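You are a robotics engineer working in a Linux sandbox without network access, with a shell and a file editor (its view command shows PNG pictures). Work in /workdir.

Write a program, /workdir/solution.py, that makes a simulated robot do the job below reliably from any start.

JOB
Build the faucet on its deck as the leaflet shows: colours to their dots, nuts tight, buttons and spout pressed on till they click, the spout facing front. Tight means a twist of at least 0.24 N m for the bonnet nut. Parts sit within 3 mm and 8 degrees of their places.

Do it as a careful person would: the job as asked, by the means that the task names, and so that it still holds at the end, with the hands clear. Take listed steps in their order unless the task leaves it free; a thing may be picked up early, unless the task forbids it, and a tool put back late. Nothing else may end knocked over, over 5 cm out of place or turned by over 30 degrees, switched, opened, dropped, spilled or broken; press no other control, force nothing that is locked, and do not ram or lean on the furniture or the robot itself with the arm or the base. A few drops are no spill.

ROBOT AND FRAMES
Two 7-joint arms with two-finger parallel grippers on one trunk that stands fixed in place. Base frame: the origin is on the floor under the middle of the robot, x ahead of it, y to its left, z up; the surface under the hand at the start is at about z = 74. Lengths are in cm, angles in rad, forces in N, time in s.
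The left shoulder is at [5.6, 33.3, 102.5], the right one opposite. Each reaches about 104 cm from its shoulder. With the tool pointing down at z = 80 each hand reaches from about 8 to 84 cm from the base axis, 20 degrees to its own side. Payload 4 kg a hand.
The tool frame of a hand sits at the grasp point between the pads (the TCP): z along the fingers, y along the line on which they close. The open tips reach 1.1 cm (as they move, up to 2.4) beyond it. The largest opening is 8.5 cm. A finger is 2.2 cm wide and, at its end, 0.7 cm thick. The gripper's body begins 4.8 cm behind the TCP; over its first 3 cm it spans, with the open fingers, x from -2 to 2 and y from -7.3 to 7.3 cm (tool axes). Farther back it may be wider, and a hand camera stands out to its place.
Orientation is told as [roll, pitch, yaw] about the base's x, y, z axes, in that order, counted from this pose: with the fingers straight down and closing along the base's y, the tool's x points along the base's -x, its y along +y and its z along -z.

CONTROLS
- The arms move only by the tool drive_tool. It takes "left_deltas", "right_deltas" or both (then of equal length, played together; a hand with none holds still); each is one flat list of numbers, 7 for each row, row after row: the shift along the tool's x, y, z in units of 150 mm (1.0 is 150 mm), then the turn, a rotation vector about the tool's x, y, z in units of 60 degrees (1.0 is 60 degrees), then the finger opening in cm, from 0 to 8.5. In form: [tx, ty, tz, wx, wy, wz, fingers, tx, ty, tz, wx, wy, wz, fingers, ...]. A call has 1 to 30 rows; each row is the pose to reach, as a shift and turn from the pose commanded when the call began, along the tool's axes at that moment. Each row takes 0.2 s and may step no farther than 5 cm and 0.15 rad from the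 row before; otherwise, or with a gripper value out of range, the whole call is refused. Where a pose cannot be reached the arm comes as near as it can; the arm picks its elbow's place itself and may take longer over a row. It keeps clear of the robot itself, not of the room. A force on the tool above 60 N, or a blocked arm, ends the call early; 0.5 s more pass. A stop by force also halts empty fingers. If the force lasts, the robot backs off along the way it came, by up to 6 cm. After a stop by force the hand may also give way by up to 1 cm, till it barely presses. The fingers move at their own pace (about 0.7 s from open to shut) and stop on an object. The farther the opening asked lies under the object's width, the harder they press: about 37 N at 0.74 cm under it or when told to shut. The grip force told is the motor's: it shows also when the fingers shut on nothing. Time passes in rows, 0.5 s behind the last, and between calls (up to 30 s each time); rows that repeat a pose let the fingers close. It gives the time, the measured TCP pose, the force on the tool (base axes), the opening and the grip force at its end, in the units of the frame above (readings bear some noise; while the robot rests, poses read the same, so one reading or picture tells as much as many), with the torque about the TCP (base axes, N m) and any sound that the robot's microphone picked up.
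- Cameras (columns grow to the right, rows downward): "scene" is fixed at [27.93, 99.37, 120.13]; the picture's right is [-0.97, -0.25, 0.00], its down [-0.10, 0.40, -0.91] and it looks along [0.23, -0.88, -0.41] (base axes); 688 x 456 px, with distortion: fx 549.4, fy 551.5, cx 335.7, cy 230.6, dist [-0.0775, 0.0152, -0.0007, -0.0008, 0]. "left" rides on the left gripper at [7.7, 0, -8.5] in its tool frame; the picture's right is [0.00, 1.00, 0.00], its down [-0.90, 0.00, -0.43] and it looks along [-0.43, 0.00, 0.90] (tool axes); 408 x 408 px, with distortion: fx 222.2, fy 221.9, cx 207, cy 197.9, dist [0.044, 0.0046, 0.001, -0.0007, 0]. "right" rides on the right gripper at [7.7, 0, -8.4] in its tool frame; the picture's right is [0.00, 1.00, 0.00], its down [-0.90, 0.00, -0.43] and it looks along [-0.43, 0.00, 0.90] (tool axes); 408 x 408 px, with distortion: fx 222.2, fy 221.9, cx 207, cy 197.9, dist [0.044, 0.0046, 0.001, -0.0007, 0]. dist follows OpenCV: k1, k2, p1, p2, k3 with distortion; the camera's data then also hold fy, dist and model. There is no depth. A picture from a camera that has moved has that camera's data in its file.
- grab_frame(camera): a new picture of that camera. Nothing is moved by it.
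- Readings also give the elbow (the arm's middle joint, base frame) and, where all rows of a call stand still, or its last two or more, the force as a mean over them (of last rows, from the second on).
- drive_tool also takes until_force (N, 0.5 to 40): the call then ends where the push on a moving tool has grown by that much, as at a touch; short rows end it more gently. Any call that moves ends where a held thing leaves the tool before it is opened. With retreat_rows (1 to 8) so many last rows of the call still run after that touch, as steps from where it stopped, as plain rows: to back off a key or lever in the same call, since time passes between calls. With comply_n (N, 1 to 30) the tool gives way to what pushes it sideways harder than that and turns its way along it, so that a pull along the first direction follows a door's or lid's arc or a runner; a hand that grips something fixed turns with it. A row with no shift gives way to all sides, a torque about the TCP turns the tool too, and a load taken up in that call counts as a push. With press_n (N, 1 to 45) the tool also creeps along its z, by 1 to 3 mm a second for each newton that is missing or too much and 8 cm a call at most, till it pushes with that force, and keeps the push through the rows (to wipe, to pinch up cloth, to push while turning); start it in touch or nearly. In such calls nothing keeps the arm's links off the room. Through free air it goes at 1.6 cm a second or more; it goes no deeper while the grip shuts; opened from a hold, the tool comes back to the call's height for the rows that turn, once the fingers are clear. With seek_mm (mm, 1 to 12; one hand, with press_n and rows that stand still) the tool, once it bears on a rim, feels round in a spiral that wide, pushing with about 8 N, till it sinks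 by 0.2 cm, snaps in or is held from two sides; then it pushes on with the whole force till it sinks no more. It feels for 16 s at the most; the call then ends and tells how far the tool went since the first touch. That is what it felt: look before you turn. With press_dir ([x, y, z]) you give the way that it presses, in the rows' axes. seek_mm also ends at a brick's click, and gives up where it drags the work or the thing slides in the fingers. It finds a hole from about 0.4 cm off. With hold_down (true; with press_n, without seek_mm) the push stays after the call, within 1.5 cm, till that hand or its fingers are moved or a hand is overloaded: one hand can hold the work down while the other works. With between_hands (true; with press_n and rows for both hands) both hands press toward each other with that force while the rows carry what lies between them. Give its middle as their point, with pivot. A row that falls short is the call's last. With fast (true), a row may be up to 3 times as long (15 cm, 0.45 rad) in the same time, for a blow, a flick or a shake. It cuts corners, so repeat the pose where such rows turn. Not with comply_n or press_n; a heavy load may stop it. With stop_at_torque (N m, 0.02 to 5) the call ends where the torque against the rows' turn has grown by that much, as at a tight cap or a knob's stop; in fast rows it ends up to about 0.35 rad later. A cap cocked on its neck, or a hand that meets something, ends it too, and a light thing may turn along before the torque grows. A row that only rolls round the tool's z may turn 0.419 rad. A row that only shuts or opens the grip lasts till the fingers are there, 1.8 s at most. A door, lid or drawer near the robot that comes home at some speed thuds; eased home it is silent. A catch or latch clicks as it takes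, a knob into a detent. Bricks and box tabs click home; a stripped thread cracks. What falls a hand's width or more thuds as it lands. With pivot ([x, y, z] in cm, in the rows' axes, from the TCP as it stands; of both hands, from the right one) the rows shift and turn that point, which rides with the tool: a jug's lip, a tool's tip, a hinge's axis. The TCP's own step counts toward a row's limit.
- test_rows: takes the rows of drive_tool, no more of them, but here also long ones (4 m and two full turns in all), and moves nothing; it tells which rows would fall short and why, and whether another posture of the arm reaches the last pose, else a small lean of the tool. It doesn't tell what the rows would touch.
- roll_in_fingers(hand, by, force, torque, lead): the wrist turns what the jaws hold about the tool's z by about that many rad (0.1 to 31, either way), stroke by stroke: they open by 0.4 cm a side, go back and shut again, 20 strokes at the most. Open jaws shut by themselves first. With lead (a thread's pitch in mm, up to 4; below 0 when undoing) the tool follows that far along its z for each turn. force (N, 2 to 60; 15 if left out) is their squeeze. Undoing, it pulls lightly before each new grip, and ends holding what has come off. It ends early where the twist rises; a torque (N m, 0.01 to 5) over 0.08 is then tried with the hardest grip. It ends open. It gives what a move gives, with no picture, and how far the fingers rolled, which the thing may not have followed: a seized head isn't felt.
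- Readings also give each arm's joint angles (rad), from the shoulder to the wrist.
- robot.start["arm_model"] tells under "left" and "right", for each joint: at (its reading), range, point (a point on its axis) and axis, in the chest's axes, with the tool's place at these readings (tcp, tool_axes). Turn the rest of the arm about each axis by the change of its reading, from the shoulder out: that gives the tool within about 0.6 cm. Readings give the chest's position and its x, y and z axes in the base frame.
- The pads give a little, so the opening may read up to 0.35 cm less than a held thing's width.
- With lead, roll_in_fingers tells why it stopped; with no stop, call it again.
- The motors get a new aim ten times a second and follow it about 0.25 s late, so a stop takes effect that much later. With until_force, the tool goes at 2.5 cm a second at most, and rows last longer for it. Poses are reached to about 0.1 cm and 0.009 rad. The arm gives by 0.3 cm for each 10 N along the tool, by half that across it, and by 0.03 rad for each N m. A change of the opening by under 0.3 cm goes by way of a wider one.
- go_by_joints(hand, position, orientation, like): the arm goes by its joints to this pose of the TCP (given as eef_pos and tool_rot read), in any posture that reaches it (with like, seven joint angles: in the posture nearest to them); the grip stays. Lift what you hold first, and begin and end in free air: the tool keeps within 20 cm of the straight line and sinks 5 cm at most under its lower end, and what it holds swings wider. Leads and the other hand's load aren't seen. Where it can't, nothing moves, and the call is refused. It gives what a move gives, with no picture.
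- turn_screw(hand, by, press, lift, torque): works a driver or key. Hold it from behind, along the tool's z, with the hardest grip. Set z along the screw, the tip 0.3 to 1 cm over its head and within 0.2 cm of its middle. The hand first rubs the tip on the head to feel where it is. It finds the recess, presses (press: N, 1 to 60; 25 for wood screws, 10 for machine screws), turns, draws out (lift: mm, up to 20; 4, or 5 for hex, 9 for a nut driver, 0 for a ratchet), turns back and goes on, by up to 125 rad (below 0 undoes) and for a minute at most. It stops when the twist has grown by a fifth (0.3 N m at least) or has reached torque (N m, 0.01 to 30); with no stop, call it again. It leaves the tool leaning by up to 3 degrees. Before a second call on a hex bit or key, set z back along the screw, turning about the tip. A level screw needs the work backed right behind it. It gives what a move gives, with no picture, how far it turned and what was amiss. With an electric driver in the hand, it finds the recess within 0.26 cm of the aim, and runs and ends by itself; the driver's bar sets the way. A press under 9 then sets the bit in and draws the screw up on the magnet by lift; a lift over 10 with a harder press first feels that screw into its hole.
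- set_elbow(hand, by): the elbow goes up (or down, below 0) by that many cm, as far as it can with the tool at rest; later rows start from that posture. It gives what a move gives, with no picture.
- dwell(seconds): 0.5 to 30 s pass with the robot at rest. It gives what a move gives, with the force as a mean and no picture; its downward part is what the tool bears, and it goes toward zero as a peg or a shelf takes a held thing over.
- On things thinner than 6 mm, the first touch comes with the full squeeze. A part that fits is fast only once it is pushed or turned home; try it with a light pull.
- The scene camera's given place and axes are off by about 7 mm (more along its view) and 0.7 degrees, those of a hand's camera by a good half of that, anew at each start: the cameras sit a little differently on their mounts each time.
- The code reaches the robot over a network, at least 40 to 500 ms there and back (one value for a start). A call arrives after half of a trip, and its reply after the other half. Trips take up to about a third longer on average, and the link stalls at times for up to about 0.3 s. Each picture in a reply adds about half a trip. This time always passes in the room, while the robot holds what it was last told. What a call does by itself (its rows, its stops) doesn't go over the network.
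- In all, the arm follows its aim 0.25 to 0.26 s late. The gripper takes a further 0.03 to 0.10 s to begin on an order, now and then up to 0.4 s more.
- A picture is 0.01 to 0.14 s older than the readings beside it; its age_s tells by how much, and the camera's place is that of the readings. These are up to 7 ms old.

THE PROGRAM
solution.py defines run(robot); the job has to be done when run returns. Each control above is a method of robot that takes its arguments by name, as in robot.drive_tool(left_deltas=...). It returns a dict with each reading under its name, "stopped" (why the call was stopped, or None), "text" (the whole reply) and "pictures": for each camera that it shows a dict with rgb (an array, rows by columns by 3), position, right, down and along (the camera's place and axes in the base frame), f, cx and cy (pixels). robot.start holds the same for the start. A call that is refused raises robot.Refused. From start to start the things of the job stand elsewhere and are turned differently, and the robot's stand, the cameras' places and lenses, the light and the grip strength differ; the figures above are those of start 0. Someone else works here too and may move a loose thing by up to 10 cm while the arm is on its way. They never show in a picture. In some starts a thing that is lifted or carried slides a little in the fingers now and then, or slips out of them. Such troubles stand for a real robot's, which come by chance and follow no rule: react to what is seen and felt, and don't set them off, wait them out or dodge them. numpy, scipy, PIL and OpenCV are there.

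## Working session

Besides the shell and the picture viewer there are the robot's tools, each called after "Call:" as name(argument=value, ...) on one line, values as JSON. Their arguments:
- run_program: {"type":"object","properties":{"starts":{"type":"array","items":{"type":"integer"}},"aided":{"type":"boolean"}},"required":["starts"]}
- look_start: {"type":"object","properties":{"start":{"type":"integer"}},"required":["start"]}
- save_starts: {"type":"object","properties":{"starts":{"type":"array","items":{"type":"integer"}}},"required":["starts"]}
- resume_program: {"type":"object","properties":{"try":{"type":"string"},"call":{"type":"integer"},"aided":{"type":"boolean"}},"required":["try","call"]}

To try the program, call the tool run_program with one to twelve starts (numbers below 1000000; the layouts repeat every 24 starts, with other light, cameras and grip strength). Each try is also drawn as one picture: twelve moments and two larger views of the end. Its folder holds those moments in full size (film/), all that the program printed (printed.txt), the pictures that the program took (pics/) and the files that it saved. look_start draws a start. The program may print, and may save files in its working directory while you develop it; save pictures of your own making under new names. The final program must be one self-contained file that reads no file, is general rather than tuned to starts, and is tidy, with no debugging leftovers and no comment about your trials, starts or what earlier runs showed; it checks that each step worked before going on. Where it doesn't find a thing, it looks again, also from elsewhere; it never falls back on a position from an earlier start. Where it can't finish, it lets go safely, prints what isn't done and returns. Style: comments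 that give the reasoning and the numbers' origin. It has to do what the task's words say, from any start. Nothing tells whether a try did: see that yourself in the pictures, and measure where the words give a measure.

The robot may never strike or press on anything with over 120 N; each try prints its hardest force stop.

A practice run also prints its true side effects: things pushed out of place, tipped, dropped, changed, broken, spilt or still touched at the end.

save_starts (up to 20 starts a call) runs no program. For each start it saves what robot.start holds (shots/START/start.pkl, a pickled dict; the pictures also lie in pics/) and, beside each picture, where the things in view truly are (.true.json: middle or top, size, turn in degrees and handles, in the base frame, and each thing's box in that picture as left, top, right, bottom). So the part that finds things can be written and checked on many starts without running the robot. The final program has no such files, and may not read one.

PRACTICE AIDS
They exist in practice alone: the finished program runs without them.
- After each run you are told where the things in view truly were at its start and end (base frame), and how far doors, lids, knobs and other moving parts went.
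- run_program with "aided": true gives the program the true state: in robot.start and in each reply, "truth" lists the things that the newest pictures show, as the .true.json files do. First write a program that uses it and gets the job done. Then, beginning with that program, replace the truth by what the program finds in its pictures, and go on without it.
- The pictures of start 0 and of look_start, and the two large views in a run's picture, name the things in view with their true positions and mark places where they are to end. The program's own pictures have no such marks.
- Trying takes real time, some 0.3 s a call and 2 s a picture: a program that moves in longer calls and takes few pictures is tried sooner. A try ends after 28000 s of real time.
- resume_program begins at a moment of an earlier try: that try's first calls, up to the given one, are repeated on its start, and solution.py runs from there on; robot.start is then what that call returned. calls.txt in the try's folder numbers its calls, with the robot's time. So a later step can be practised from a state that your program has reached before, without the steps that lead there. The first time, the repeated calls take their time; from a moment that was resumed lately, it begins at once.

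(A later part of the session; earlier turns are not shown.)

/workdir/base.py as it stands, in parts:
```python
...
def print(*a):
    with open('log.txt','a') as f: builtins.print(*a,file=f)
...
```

Call:
run_program(starts=[112,113,114,115,116,117,118,119,120,121], aided=true)

```text
start 112: the program ran to its end; ended at 1179 s after 461 calls; force stops 0; side effects: none; picture: runs/027_start112/film.png
truly, at the start (base frame, cm): faucet display deck middle [56.6, -7.4, 78.7], turned -90.0 degrees; base gasket middle [67.2, 0.8, 75.6], turned -81.0 degrees; base gasket middle [68.6, -7.9, 75.6], turned -81.0 degrees; base gasket middle [69.9, -16.6, 75.6], turned -81.0 degrees; red cartridge middle [40.5, -0.4, 77.6], turned -129.0 degrees; valve cover middle [82.8, 36.3, 76.3], turned -95.0 degrees; cross handle middle [70.5, -35.0, 75.0], turned -90.0 degrees; blue cartridge middle [41.2, 14.5, 77.6], turned -164.0 degrees; valve cover middle [82.1, 18.4, 76.3], turned 31.0 degrees; cross handle middle [67.7, -44.3, 75.0], turned 13.0 degrees; spout flange middle [50.7, -53.3, 74.7], turned 85.0 degrees; swivel bush middle [68.9, -26.2, 75.0], turned -21.0 degrees; sprayer collar middle [38.0, -40.9, 75.5], turned -86.0 degrees; side sprayer middle [45.7, -33.8, 79.4], turned -89.0 degrees; bonnet nut middle [69.3, 24.8, 74.8], turned 80.0 degrees; red index button middle [82.4, 28.5, 74.7], turned 67.0 degrees
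truly, at the end (base frame, cm): faucet display deck middle [56.6, -7.4, 78.7], turned -90.0 degrees; base gasket middle [56.6, -3.4, 77.6], turned -28.0 degrees; base gasket middle [56.5, 6.8, 77.6], turned -88.0 degrees; valve cover middle [56.5, -13.5, 80.1], turned -141.0 degrees; cross handle middle [56.6, 6.7, 83.5], turned 0.0 degrees; valve cover middle [56.6, 6.7, 80.1], turned 15.0 degrees; cross handle middle [56.6, -13.7, 83.5], turned 0.0 degrees; spout flange middle [56.6, -3.4, 78.5], turned 168.0 degrees; swivel bush middle [56.6, -3.4, 79.2], turned 30.0 degrees; sprayer collar middle [56.6, -22.3, 77.1], turned -16.0 degrees; side sprayer middle [56.7, -22.3, 81.6], turned -76.0 degrees; red index button middle [56.6, 6.8, 85.2], turned 43.0 degrees; blue index button middle [56.6, -13.6, 85.2], turned 82.0 degrees; gooseneck spout middle [52.3, -3.5, 87.3], turned -90.0 degrees; sprayer holder middle [55.0, -38.5, 75.0], turned -90.0 degrees; spout holder middle [65.2, -52.8, 76.3], turned -90.0 degrees

start 113: the program ran to its end; ended at 1105 s after 452 calls; force stops 0; side effects: none; picture: runs/027_start113/film.png
truly, at the start (base frame, cm): faucet display deck middle [55.5, -3.3, 78.7], turned -89.0 degrees; base gasket middle [71.4, 6.8, 75.6], turned -105.0 degrees; base gasket middle [69.1, -1.7, 75.6], turned -105.0 degrees; base gasket middle [66.8, -10.1, 75.6], turned -105.0 degrees; red cartridge middle [43.1, 19.6, 77.6], turned 63.0 degrees; valve cover middle [78.3, 33.3, 76.3], turned 166.0 degrees; cross handle middle [69.9, -27.1, 75.0], turned 49.0 degrees; blue cartridge middle [65.0, 14.3, 77.6], turned -86.0 degrees; valve cover middle [63.1, 45.1, 76.3], turned 138.0 degrees; cross handle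 middle [82.3, -36.7, 75.0], turned 119.0 degrees; spout flange middle [36.0, -26.3, 74.7], turned -99.0 degrees; swivel bush middle [81.9, -48.2, 75.0], turned 41.0 degrees; sprayer collar middle [67.7, -40.1, 75.5], turned -100.0 degrees; side sprayer middle [32.9, -18.0, 79.4], turned 29.0 degrees; bonnet nut middle [68.8, 24.3, 74.8], turned 87.0 degrees; red index button middle [64.5, 32.8, 74.7], turned 120.0 degrees
truly, at the end (base frame, cm): faucet display deck middle [55.5, -3.3, 78.7], turned -89.0 degrees; base gasket middle [55.5, 0.7, 77.6], turned -99.0 degrees; base gasket middle [55.3, 10.9, 77.6], turned -85.0 degrees; valve cover middle [55.5, -9.4, 80.1], turned 125.0 degrees; cross handle middle [55.3, 10.9, 83.5], turned 91.0 degrees; valve cover middle [55.3, 11.0, 80.1], turned 103.0 degrees; cross handle middle [55.7, -9.4, 83.5], turned -179.0 degrees; spout flange middle [55.5, 0.8, 78.5], turned -32.0 degrees; swivel bush middle [55.5, 0.7, 79.2], turned 101.0 degrees; sprayer collar middle [55.7, -18.1, 77.1], turned -31.0 degrees; side sprayer middle [55.7, -18.1, 81.6], turned 17.0 degrees; red index button middle [55.3, 10.9, 85.2], turned 96.0 degrees; blue index button middle [55.6, -9.5, 85.2], turned 49.0 degrees; gooseneck spout middle [51.1, 0.5, 87.3], turned -87.0 degrees; sprayer holder middle [55.0, -33.5, 75.0], turned -90.0 degrees; number four tile middle [48.0, -78.4, 78.2], turned -90.0 degrees

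start 114: the program ran to its end; ended at 1048 s after 486 calls; force stops 0; side effects: none; picture: runs/027_start114/film.png
truly, at the start (base frame, cm): faucet display deck middle [62.9, -4.7, 78.7], turned -93.0 degrees; base gasket middle [76.6, 1.6, 75.6], turned -93.0 degrees; base gasket middle [76.2, -7.2, 75.6], turned -93.0 degrees; base gasket middle [75.8, -16.0, 75.6], turned -93.0 degrees; red cartridge middle [78.0, 41.7, 77.6], turned 20.0 degrees; valve cover middle [50.5, 28.2, 76.3], turned -79.0 degrees; cross handle middle [71.7, -31.9, 75.0], turned 173.0 degrees; blue cartridge middle [89.8, 24.0, 77.6], turned 147.0 degrees; valve cover middle [57.2, 46.2, 76.3], turned 156.0 degrees; cross handle middle [91.1, -34.6, 75.0], turned 17.0 degrees; spout flange middle [39.6, -4.4, 74.7], turned 114.0 degrees; swivel bush middle [44.9, -40.5, 75.0], turned 179.0 degrees; sprayer collar middle [49.0, -3.5, 75.5], turned 86.0 degrees; side sprayer middle [44.0, -27.6, 79.4], turned -46.0 degrees; bonnet nut middle [70.3, 28.7, 74.8], turned 98.0 degrees; red index button middle [76.7, 24.5, 74.7], turned 125.0 degrees
truly, at the end (base frame, cm): faucet display deck middle [62.9, -4.7, 78.7], turned -93.0 degrees; base gasket middle [63.2, -0.7, 77.6], turned -83.0 degrees; base gasket middle [63.7, 9.5, 77.6], turned -69.0 degrees; valve cover middle [63.7, 9.4, 80.1], turned -96.0 degrees; cross handle middle [63.8, 9.5, 83.5], turned 176.0 degrees; valve cover middle [62.5, -10.9, 80.1], turned 104.0 degrees; cross handle middle [62.6, -10.9, 83.5], turned -3.0 degrees; spout flange middle [63.2, -0.7, 78.5], turned 119.0 degrees; swivel bush middle [63.2, -0.7, 79.2], turned -126.0 degrees; sprayer collar middle [62.0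, -19.4, 77.1], turned 51.0 degrees; side sprayer middle [62.1, -19.4, 81.6], turned -40.0 degrees; red index button middle [63.8, 9.5, 85.2], turned 110.0 degrees; blue index button middle [62.6, -11.0, 85.2], turned -62.0 degrees; gooseneck spout middle [58.8, -0.5, 87.3], turned -93.0 degrees; sprayer holder middle [60.0, -33.5, 75.0], turned -90.0 degrees; number four tile middle [53.0, -78.4, 78.2], turned -90.0 degrees

start 115: the program ran to its end; ended at 1367 s after 596 calls; force stops 0; side effects: none; picture: runs/027_start115/film.png
truly, at the start (base frame, cm): faucet display deck middle [59.0, 4.0, 78.7], turned -93.0 degrees; base gasket middle [73.3, 18.1, 75.6], turned -97.0 degrees; base gasket middle [72.2, 9.4, 75.6], turned -97.0 degrees; base gasket middle [71.1, 0.7, 75.6], turned -97.0 degrees; red cartridge middle [69.4, 60.5, 77.6], turned 148.0 degrees; valve cover middle [88.7, 37.7, 76.3], turned 71.0 degrees; cross handle middle [68.1, -22.0, 75.0], turned -153.0 degrees; blue cartridge middle [75.0, 39.3, 77.6], turned -26.0 degrees; valve cover middle [67.6, 52.7, 76.3], turned 88.0 degrees; cross handle middle [42.3, -13.1, 75.0], turned 152.0 degrees; spout flange middle [73.8, -13.1, 74.7], turned 9.0 degrees; swivel bush middle [78.6, -26.6, 75.0], turned 28.0 degrees; sprayer collar middle [88.2, -22.2, 75.5], turned -180.0 degrees; side sprayer middle [82.4, -32.2, 79.4], turned -174.0 degrees; bonnet nut middle [75.7, 31.2, 74.8], turned 135.0 degrees; red index button middle [67.2, 37.0, 74.7], turned 80.0 degrees
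truly, at the end (base frame, cm): faucet display deck middle [59.0, 4.0, 78.7], turned -93.0 degrees; base gasket middle [59.8, 18.1, 77.6], turned -102.0 degrees; base gasket middle [59.3, 8.0, 77.6], turned -102.0 degrees; valve cover middle [58.6, -2.2, 80.1], turned 34.0 degrees; cross handle middle [58.7, -2.2, 83.5], turned -93.0 degrees; valve cover middle [59.8, 18.2, 80.1], turned 56.0 degrees; cross handle middle [59.8, 18.2, 83.5], turned -95.0 degrees; spout flange middle [59.3, 8.0, 78.5], turned 45.0 degrees; swivel bush middle [59.3, 8.0, 79.2], turned 105.0 degrees; sprayer collar middle [58.2, -10.8, 77.1], turned -123.0 degrees; side sprayer middle [58.2, -10.8, 81.6], turned -151.0 degrees; red index button middle [59.8, 18.2, 85.2], turned 61.0 degrees; blue index button middle [58.6, -2.1, 85.2], turned -102.0 degrees; gooseneck spout middle [54.9, 8.3, 87.3], turned -93.0 degrees; number four tile middle [53.0, -68.4, 78.2], turned -90.0 degrees; number zero tile middle [53.0, -74.0, 78.2], turned -90.0 degrees

start 116: the program ran to its end; ended at 1123 s after 473 calls; force stops 0; side effects: none; picture: runs/027_start116/film.png
truly, at the start (base frame, cm): faucet display deck middle [55.7, -2.7, 78.7], turned -87.0 degrees; base gasket middle [68.9, 8.4, 75.6], turned -93.0 degrees; base gasket middle [68.4, -0.4, 75.6], turned -93.0 degrees; base gasket middle [67.9, -9.2, 75.6], turned -93.0 degrees; red cartridge middle [46.9, 36.1, 77.6], turned -108.0 degrees; valve cover middle [83.8, 36.0, 76.3], turned 63.0 degrees; cross handle middle [72.8, -37.2, 75.0], turned -146.0 degrees; blue cartridge middle [36.8, 10.6, 77.6], turned -177.0 degrees; valve cover middle [71.2, 26.9, 76.3], turned -75.0 degrees; cross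 handle middle [51.7, -47.4, 75.0], turned 157.0 degrees; spout flange middle [63.4, -28.9, 74.7], turned 121.0 degrees; swivel bush middle [63.1, -39.2, 75.0], turned 15.0 degrees; sprayer collar middle [67.7, -17.6, 75.5], turned -21.0 degrees; side sprayer middle [33.1, -32.8, 79.4], turned -139.0 degrees; bonnet nut middle [71.0, 16.4, 74.8], turned 86.0 degrees; red index button middle [59.9, 31.5, 74.7], turned 81.0 degrees
truly, at the end (base frame, cm): faucet display deck middle [55.7, -2.7, 78.7], turned -87.0 degrees; valve cover middle [56.0, -8.8, 80.1], turned 21.0 degrees; cross handle middle [56.0, -9.0, 83.5], turned -88.0 degrees; valve cover middle [55.0, 11.5, 80.1], turned -94.0 degrees; cross handle middle [55.1, 11.5, 83.5], turned -177.0 degrees; spout flange middle [55.5, 1.3, 78.5], turned 166.0 degrees; swivel bush middle [55.5, 1.3, 79.2], turned 72.0 degrees; sprayer collar middle [56.5, -17.6, 77.1], turned 27.0 degrees; side sprayer middle [56.5, -17.6, 81.6], turned -123.0 degrees; red index button middle [55.1, 11.4, 85.2], turned 59.0 degrees; blue index button middle [56.0, -9.0, 85.2], turned -43.0 degrees; gooseneck spout middle [51.2, 1.2, 87.3], turned -89.0 degrees; sprayer holder middle [55.0, -33.5, 75.0], turned -90.0 degrees; number four tile middle [48.0, -78.4, 78.2], turned -90.0 degrees; spout holder middle [67.7, -51.8, 76.3], turned -85.0 degrees; cartridge holder middle [55.0, 26.5, 74.8], turned -90.0 degrees

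start 117: the program ran to its end; ended at 0 s after 0 calls; force stops 0; side effects: none; picture: runs/027_start117/film.png
truly, at the start (base frame, cm): faucet display deck middle [62.4, -1.3, 78.7], turned -89.0 degrees; base gasket middle [73.7, 8.6, 75.6], turned -92.0 degrees; base gasket middle [73.3, -0.2, 75.6], turned -92.0 degrees; base gasket middle [72.9, -9.0, 75.6], turned -92.0 degrees; red cartridge middle [56.3, 40.9, 77.6], turned -81.0 degrees; valve cover middle [76.6, 21.8, 76.3], turned 70.0 degrees; cross handle middle [87.6, -33.3, 75.0], turned 83.0 degrees; blue cartridge middle [49.2, -3.1, 77.6], turned -175.0 degrees; valve cover middle [48.3, 25.1, 76.3], turned -152.0 degrees; cross handle middle [77.0, -34.0, 75.0], turned -9.0 degrees; spout flange middle [73.7, -24.6, 74.7], turned -112.0 degrees; swivel bush middle [52.4, -22.7, 75.0], turned -124.0 degrees; sprayer collar middle [45.1, -24.5, 75.5], turned 7.0 degrees; side sprayer middle [70.0, -34.6, 79.4], turned -99.0 degrees; bonnet nut middle [67.3, 32.3, 74.8], turned 157.0 degrees; red index button middle [78.3, 40.6, 74.7], turned 115.0 degrees
truly, at the end (base frame, cm): faucet display deck middle [62.4, -1.3, 78.7], turned -89.0 degrees; base gasket middle [73.7, 8.6, 75.6], turned -92.0 degrees; base gasket middle [73.3, -0.2, 75.6], turned -92.0 degrees; base gasket middle [72.9, -9.0, 75.6], turned -92.0 degrees; red cartridge middle [56.3, 40.9, 77.6], turned -81.0 degrees; valve cover middle [76.6, 21.8, 76.3], turned 70.0 degrees; cross handle middle [87.6, -33.3, 75.0], turned 83.0 degrees; blue cartridge middle [49.2, -3.1, 77.6], turned -175.0 degrees; valve cover middle [48.3, 25.1, 76.3], turned -152.0 degrees; cross handle middle [77.0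, -34.0, 75.0], turned -9.0 degrees; spout flange middle [73.7, -24.6, 74.7], turned -112.0 degrees; swivel bush middle [52.4, -22.7, 75.0], turned -124.0 degrees; sprayer collar middle [45.1, -24.5, 75.5], turned 7.0 degrees; side sprayer middle [70.0, -34.6, 79.4], turned -99.0 degrees; bonnet nut middle [67.3, 32.3, 74.8], turned 157.0 degrees; red index button middle [78.3, 40.6, 74.7], turned 115.0 degrees
CRASH

start 118: the program ran to its end; ended at 1145 s after 484 calls; force stops 0; side effects: none; picture: runs/027_start118/film.png
truly, at the start (base frame, cm): faucet display deck middle [57.5, 1.5, 78.7], turned -90.0 degrees; base gasket middle [72.0, 12.8, 75.6], turned -96.0 degrees; base gasket middle [71.0, 4.0, 75.6], turned -96.0 degrees; base gasket middle [70.1, -4.7, 75.6], turned -96.0 degrees; red cartridge middle [71.9, 27.2, 77.6], turned 175.0 degrees; valve cover middle [39.8, 27.0, 76.3], turned 151.0 degrees; cross handle middle [69.5, -19.9, 75.0], turned -51.0 degrees; blue cartridge middle [44.6, 7.3, 77.6], turned -128.0 degrees; valve cover middle [68.6, 35.2, 76.3], turned 85.0 degrees; cross handle middle [41.9, -29.7, 75.0], turned 22.0 degrees; spout flange middle [72.1, -34.8, 74.7], turned 38.0 degrees; swivel bush middle [89.0, -27.6, 75.0], turned 159.0 degrees; sprayer collar middle [45.1, -19.3, 75.5], turned -120.0 degrees; side sprayer middle [40.6, -9.0, 79.4], turned 16.0 degrees; bonnet nut middle [60.6, 37.8, 74.8], turned 93.0 degrees; red index button middle [79.4, 44.5, 74.7], turned 39.0 degrees
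truly, at the end (base frame, cm): faucet display deck middle [57.5, 1.5, 78.7], turned -90.0 degrees; base gasket middle [57.5, 15.6, 77.6], turned -112.0 degrees; base gasket middle [57.5, -4.6, 77.6], turned -110.0 degrees; base gasket middle [57.6, 5.5, 77.6], turned -84.0 degrees; valve cover middle [57.5, 15.8, 80.1], turned 143.0 degrees; cross handle middle [57.5, 15.7, 83.5], turned 0.0 degrees; valve cover middle [57.4, -4.7, 80.1], turned 47.0 degrees; cross handle middle [57.6, -4.7, 83.5], turned 90.0 degrees; spout flange middle [57.5, 5.5, 78.5], turned 92.0 degrees; swivel bush middle [57.5, 5.5, 79.2], turned -138.0 degrees; sprayer collar middle [57.5, -13.3, 77.1], turned -73.0 degrees; side sprayer middle [57.5, -13.3, 81.6], turned 3.0 degrees; red index button middle [57.5, 15.7, 85.2], turned 12.0 degrees; blue index button middle [57.5, -4.7, 85.2], turned 69.0 degrees; gooseneck spout middle [53.2, 5.5, 87.3], turned -90.0 degrees; spout holder middle [55.9, -42.3, 76.3], turned -104.0 degrees

start 119: the program ran to its end; ended at 1320 s after 538 calls; force stops 0; side effects: none; picture: runs/027_start119/film.png
truly, at the start (base frame, cm): faucet display deck middle [54.7, -7.5, 78.7], turned -95.0 degrees; base gasket middle [69.3, 4.6, 75.6], turned -93.0 degrees; base gasket middle [68.9, -4.2, 75.6], turned -93.0 degrees; base gasket middle [68.5, -13.0, 75.6], turned -93.0 degrees; red cartridge middle [76.3, 31.8, 77.6], turned -6.0 degrees; valve cover middle [57.8, 43.3, 76.3], turned -90.0 degrees; cross handle middle [68.6, -62.3, 75.0], turned -52.0 degrees; blue cartridge middle [43.4, 17.9, 77.6], turned 12.0 degrees; valve cover middle [82.3, 26.4, 76.3], turned 98.0 degrees; cross handle middle [71.2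, -40.0, 75.0], turned -67.0 degrees; spout flange middle [61.8, -44.4, 74.7], turned -85.0 degrees; swivel bush middle [50.1, -58.7, 75.0], turned -61.0 degrees; sprayer collar middle [65.8, -31.5, 75.5], turned 153.0 degrees; side sprayer middle [43.8, -42.2, 79.4], turned -152.0 degrees; bonnet nut middle [65.8, 26.9, 74.8], turned 92.0 degrees; red index button middle [67.4, 37.6, 74.7], turned 86.0 degrees
truly, at the end (base frame, cm): faucet display deck middle [54.7, -7.5, 78.7], turned -95.0 degrees; base gasket middle [55.1, -3.5, 77.6], turned -86.0 degrees; base gasket middle [55.8, 6.7, 77.6], turned -88.0 degrees; valve cover middle [55.9, 6.7, 80.1], turned -130.0 degrees; cross handle middle [54.2, -13.7, 83.5], turned -95.0 degrees; valve cover middle [54.1, -13.6, 80.1], turned 60.0 degrees; cross handle middle [55.8, 6.6, 83.5], turned -5.0 degrees; spout flange middle [55.0, -3.5, 78.5], turned 3.0 degrees; swivel bush middle [55.0, -3.5, 79.2], turned -27.0 degrees; sprayer collar middle [53.4, -22.3, 77.1], turned -151.0 degrees; side sprayer middle [53.4, -22.3, 81.6], turned -126.0 degrees; red index button middle [55.8, 6.6, 85.2], turned 49.0 degrees; blue index button middle [54.2, -13.7, 85.2], turned 71.0 degrees; gooseneck spout middle [50.7, -3.2, 87.3], turned -94.0 degrees; sprayer holder middle [55.0, -38.5, 75.0], turned -90.0 degrees; spout holder middle [62.3, -52.1, 76.3], turned -85.0 degrees

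start 120: the program ran to its end; ended at 1244 s after 559 calls; force stops 0; side effects: none; picture: runs/027_start120/film.png
truly, at the start (base frame, cm): faucet display deck middle [54.9, -1.8, 78.7], turned -90.0 degrees; base gasket middle [65.1, 13.9, 75.6], turned -88.0 degrees; base gasket middle [65.4, 5.1, 75.6], turned -88.0 degrees; base gasket middle [65.7, -3.7, 75.6], turned -88.0 degrees; red cartridge middle [38.5, 15.4, 77.6], turned 116.0 degrees; valve cover middle [53.8, 53.8, 76.3], turned -70.0 degrees; cross handle middle [70.5, -25.0, 75.0], turned -90.0 degrees; blue cartridge middle [68.1, 24.3, 77.6], turned -55.0 degrees; valve cover middle [81.7, 30.5, 76.3], turned -52.0 degrees; cross handle middle [76.1, -37.2, 75.0], turned -16.0 degrees; spout flange middle [61.9, -25.5, 74.7], turned -95.0 degrees; swivel bush middle [68.9, -15.9, 75.0], turned 102.0 degrees; sprayer collar middle [42.1, -24.9, 75.5], turned -77.0 degrees; side sprayer middle [37.4, -10.2, 79.4], turned -65.0 degrees; bonnet nut middle [66.5, 35.6, 74.8], turned 73.0 degrees; red index button middle [56.9, 41.8, 74.7], turned 90.0 degrees
truly, at the end (base frame, cm): faucet display deck middle [54.9, -1.8, 78.7], turned -90.0 degrees; base gasket middle [54.9, 12.4, 77.6], turned -109.0 degrees; base gasket middle [54.9, 2.2, 77.6], turned -106.0 degrees; valve cover middle [54.8, 12.5, 80.1], turned -116.0 degrees; cross handle middle [54.9, 12.4, 83.5], turned -91.0 degrees; valve cover middle [54.9, -7.9, 80.1], turned -60.0 degrees; cross handle middle [54.9, -8.0, 83.5], turned 0.0 degrees; spout flange middle [55.0, 2.3, 78.5], turned -23.0 degrees; swivel bush middle [54.9, 2.2, 79.2], turned 137.0 degrees; sprayer collar middle [54.9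, -16.6, 77.1], turned -12.0 degrees; side sprayer middle [54.9, -16.6, 81.6], turned -82.0 degrees; red index button middle [54.9, 12.4, 85.2], turned 14.0 degrees; blue index button middle [54.8, -8.0, 85.2], turned 41.0 degrees; gooseneck spout middle [50.6, 2.2, 87.3], turned -90.0 degrees; spout holder middle [57.7, -46.5, 76.3], turned -86.0 degrees; number four tile middle [48.0, -73.4, 78.2], turned -90.0 degrees

start 121: the program ran to its end; ended at 1065 s after 490 calls; force stops 0; side effects: none; picture: runs/027_start121/film.png
truly, at the start (base frame, cm): faucet display deck middle [60.4, 3.5, 78.7], turned -89.0 degrees; base gasket middle [74.8, 11.2, 75.6], turned -94.0 degrees; base gasket middle [74.2, 2.4, 75.6], turned -94.0 degrees; base gasket middle [73.5, -6.4, 75.6], turned -94.0 degrees; red cartridge middle [78.2, 20.9, 77.6], turned -115.0 degrees; valve cover middle [75.1, 34.0, 76.3], turned -61.0 degrees; cross handle middle [91.5, -28.8, 75.0], turned -122.0 degrees; blue cartridge middle [45.4, -0.7, 77.6], turned 74.0 degrees; valve cover middle [42.2, 26.7, 76.3], turned -94.0 degrees; cross handle middle [77.5, -31.4, 75.0], turned -120.0 degrees; spout flange middle [71.8, -17.8, 74.7], turned 79.0 degrees; swivel bush middle [46.7, -29.8, 75.0], turned -161.0 degrees; sprayer collar middle [48.2, -17.7, 75.5], turned 35.0 degrees; side sprayer middle [49.3, -10.4, 79.4], turned -83.0 degrees; bonnet nut middle [70.5, 21.8, 74.8], turned 127.0 degrees; red index button middle [77.7, 40.3, 74.7], turned -28.0 degrees
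truly, at the end (base frame, cm): faucet display deck middle [60.4, 3.5, 78.7], turned -89.0 degrees; base gasket middle [60.2, 17.8, 77.6], turned -107.0 degrees; base gasket middle [60.3, 7.5, 77.6], turned -79.0 degrees; valve cover middle [60.4, -2.7, 80.1], turned -95.0 degrees; cross handle middle [60.4, -2.7, 83.5], turned -89.0 degrees; valve cover middle [60.3, 17.6, 80.1], turned -99.0 degrees; cross handle middle [60.3, 17.7, 83.5], turned -89.0 degrees; spout flange middle [60.4, 7.5, 78.5], turned 118.0 degrees; swivel bush middle [60.4, 7.5, 79.2], turned -114.0 degrees; sprayer collar middle [60.6, -11.3, 77.1], turned 67.0 degrees; side sprayer middle [60.6, -11.3, 81.6], turned -89.0 degrees; red index button middle [60.3, 17.7, 85.2], turned -94.0 degrees; blue index button middle [60.4, -2.7, 85.2], turned 88.0 degrees; gooseneck spout middle [56.0, 7.5, 87.3], turned -89.0 degrees; number four tile middle [53.0, -73.4, 78.2], turned -90.0 degrees; number zero tile middle [53.0, -79.0, 78.2], turned -90.0 degrees
```

```bash
cd /workdir; python3 summ.py 027 | grep -v "edges spout\| twist \|END cpu" | cut -c1-220; grep -h " twist \[" runs/027*/log.txt | sed 's/.*twist//' | python3 -c "
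import sys,numpy as np
print([(max(a),a[-1]) for a in (list(map(float,l.strip(' []\n').split())) for l in sys.stdin)])"
```

```text
== runs/027_start112 seeks 1
1171.3 #460 PRINT The faucet is built.
== runs/027_start113 seeks 3
1098.2 #451 PRINT The faucet is built.
== runs/027_start114 seeks 2
1041.6 #485 PRINT The faucet is built.
== runs/027_start115 seeks 1
507.4 #213   . drive l 20  [45.98, -6.53, 79.37] [0.002, 0.007, 1.965] F [1.4, 1.1, 0.7] T [-0.13, 0.14, 0.0] w 1.86 0.0 stopped in row 7 (left hand): the held thing left the tool
507.4 #213 PRINT cross handle at the left valve: the part left the fingers
573.7 #235 !found cross handle [ 41.68 -11.52  75.  ] lean 0 true [(([0.02, 0.02, 0.  ]), 0)]
919.1 #356 edges cross handle 0.05 [0.79 0.6  0.  ]
922.1 #358 edges cross handle 0.03 [-0.42 -0.53  0.  ]
922.1 #358 sight cross handle 12 0.42 [-0.21 -6.8   0.  ]
1208.9 #525 PRINT sprayer collar at the sprayer hole: the sprayer collar did not go on
1275.4 #551 !found sprayer collar [ 46.88 -18.72  75.5 ] lean 0 true [(([0.02, 0.02, 0.  ]), 0)]
1360.5 #595 PRINT The faucet is built.
== runs/027_start116 seeks 1
1045.0 #428 sight sprayer collar 2.5 0.24 [-0.09  0.01  0.  ]
1117.0 #472 PRINT The faucet is built.
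== runs/027_start117 seeks 0
0.0 #0 CRASH Traceback (most recent call last):
  File "/workdir/dev.py", line 58, in run
    try: (fn or F.run)(Wrap(robot))
         ~~~~~~~~~~~~~^^^^^^^^^^^^^
  File "/workdir/faucet.py", line 2162, in run
    Job(robot).build()
    ~~~^^^^^^^
  File "/workdir/faucet.py", line 1793, in __init__
    super().__init__(robot)
    ~~~~~~~~~~~~~~~~^^^^^^^
  File "/workdir/faucet.py", line 1478, in __init__
    self.arms = [Arm(robot, hand) for hand in ("left", "right")]
                 ~~~^^^^^^^^^^^^^
  File "/workdir/faucet.py", line 1304, in __init__
    self.camera = Camera(robot.start["pictures"][hand], *self.frame())
                  ~~~~~~^^^^^^^^^^^^^^^^^^^^^^^^^^^^^^^^^^^^^^^^^^^^^^
  File "/workdir/faucet.py", line 339, in __init__
    self.mat = mat_colour([picture["rgb"]])
               ~~~~~~~~~~^^^^^^^^^^^^^^^^^^
  File "/workdir/faucet.py", line 322, in mat_colour
    raise GiveUp("the bench is not in view")
faucet.GiveUp: the bench is not in view

== runs/027_start118 seeks 2
1139.0 #483 PRINT The faucet is built.
== runs/027_start119 seeks 3
602.3 #236 edges red index button 0.07 [-0.25 -0.03  0.  ]
605.7 #238 edges red index button 0.03 [-0.35 -0.63  0.  ]
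605.7 #238 sight red index button 12 0.63 [5.46 1.87 0.  ]
946.2 #359   . drive r 28  [67.27, -57.67, 90.92] [0.0, 0.006, 3.09] F [1.4, 0.5, 2.4] T [-0.18, 0.15, 0.03] w 1.75 0.2 stopped in row 8 (right hand): the held thing left the tool
946.2 #359 PRINT cross handle at the right valve: the part left the fingers
1000.6 #379 !found cross handle [ 79.15 -57.13  75.  ] lean 0 true [(([-0.05,  0.03,  0.  ]), 0)]
1313.0 #537 PRINT The faucet is built.
== runs/027_start120 seeks 2
151.6 #65 calibration 0.124649
621.7 #275 sight bonnet nut 2.5 0.29 [-0.03  0.19  0.  ]
838.3 #336 sight cross handle 2.5 0.28 [-0.08  0.    0.  ]
1091.1 #487 PRINT sprayer collar at the sprayer hole: the sprayer collar did not go on
1153.9 #513 !found sprayer collar [ 44.99 -23.95  75.5 ] lean 0 true [(([ 0.01, -0.05,  0.  ]), 0)]
1237.9 #558 PRINT The faucet is built.
== runs/027_start121 seeks 1
440.4 #183 sight valve cover 2.5 0.29 [ 0.1  -0.06  0.  ]
864.3 #367 edges blue index button 0.08 [-0.43 -0.57  0.  ]
867.1 #369 edges blue index button 0.04 [0.24 0.64 0.  ]
867.1 #369 sight blue index button 12 0.59 [-5.21 -8.13  0.  ]
1059.6 #489 PRINT The faucet is built.
[(0.53, 0.53), (0.57, 0.57), (0.57, 0.57), (0.54, 0.54), (0.61, 0.61), (0.51, 0.51), (0.44, 0.29), (0.49, 0.49), (0.66, 0.66), (0.49, 0.49), (0.41, 0.1), (0.48, 0.48), (0.58, 0.58), (0.33, 0.09), (0.46, 0.46), (0.48, 0.48), (0.4, 0.27), (0.37, 0.18)]
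```

View /workdir/runs/027_start117/film.png

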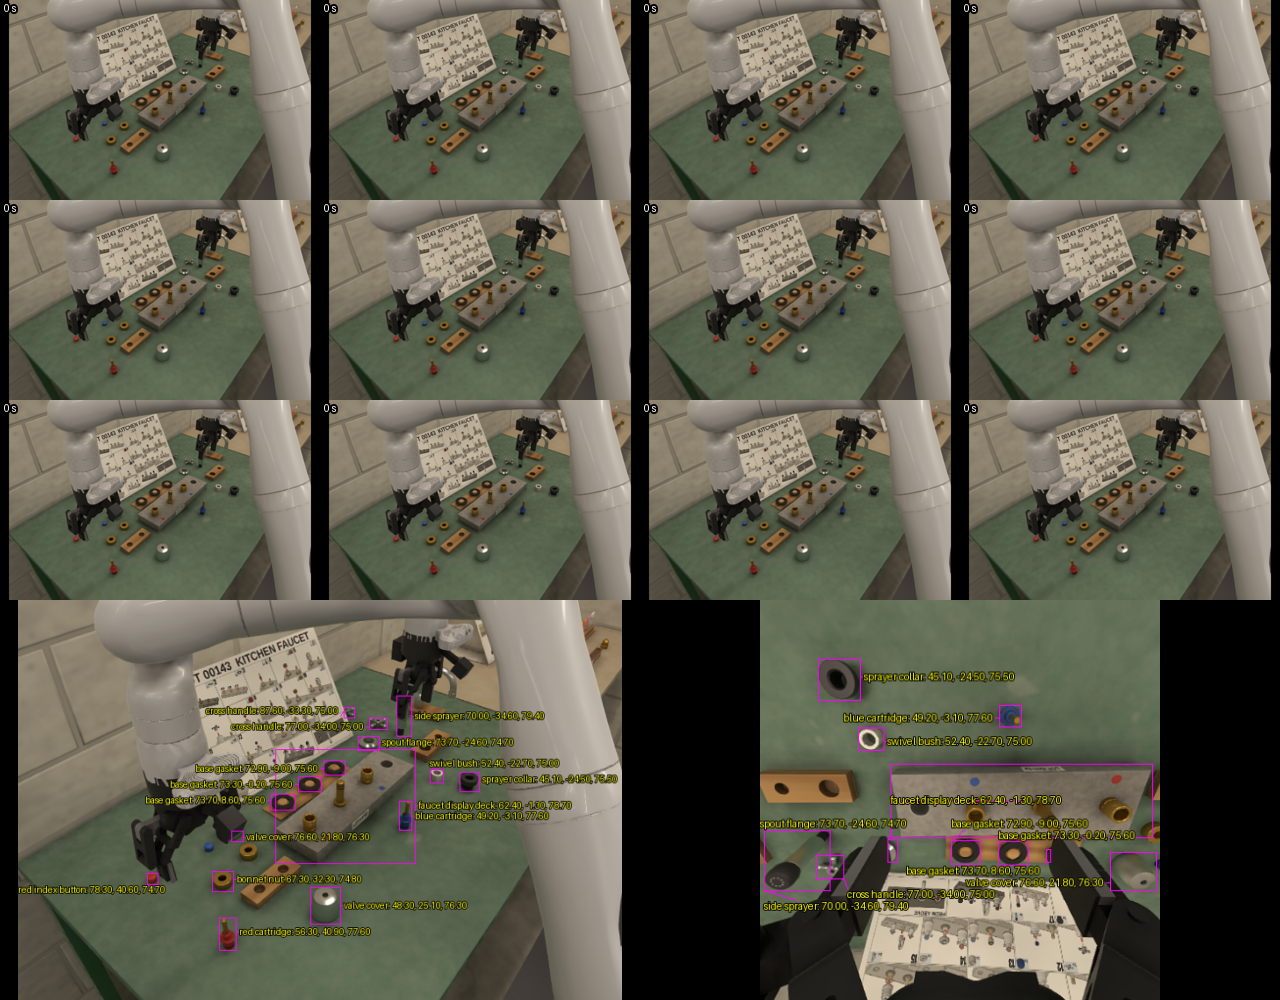

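```bash
cd /workdir && ls && wc -l src/*.py && cat build.sh mkfinal.sh wrapper.py
```

```text
__pycache__
base.py
build.sh
cal0.py
col.py
dev.py
dims.py
dropcfg.py
ds.sh
e1.py
ed.py
ev.sh
fallback_024.py
faucet.py
geo.py
lastpics.py
m1.py
mkfinal.sh
mkstate.py
mont.py
pics
replay.py
resumecfg.py
runs
shots
show.sh
side.py
solution.py
sp.py
src
src_old
start0
summ.py
t1.py
t2.py
t3.py
t4.py
t5.py
t6.py
t7.py
t_aft.py
t_an.py
t_att.py
t_att2.py
t_btn.py
t_cov.py
t_cov2.py
t_det.py
t_draw.py
t_fin.py
t_find.py
t_hand.py
t_held.py
t_ins.py
t_mask.py
t_nud.py
t_nud2.py
t_p2.py
t_plan.py
t_prof.py
t_quick.py
t_reg.py
t_s.py
t_stray.py
t_stray2.py
t_stray3.py
tab.py
v
vis.py
wrapper.py
wrapper_drop.py
wrapper_exp.py
wrapper_resume.py
wrapper_rows.py
wrapper_survey.py
wrapper_upset.py
    88 src/a_head.py
   221 src/b_shapes.py
   220 src/c_view.py
   264 src/d_find.py
   159 src/d_find2.py
   329 src/e_plan.py
   179 src/f_arm.py
   288 src/g_bench.py
   414 src/h_job.py
  2162 total
cd /workdir; cat src/*.py > faucet.py
cd /workdir; sh build.sh; grep -v '# DEV$' faucet.py > solution.py; python3 -m py_compile solution.py; grep -n 'note(\|dev_' solution.py; wc -l solution.py
import sys
sys.path.insert(0,'/workdir')
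import cv2; cv2.setNumThreads(1)
import dev
def run(robot): dev.run(robot)
```

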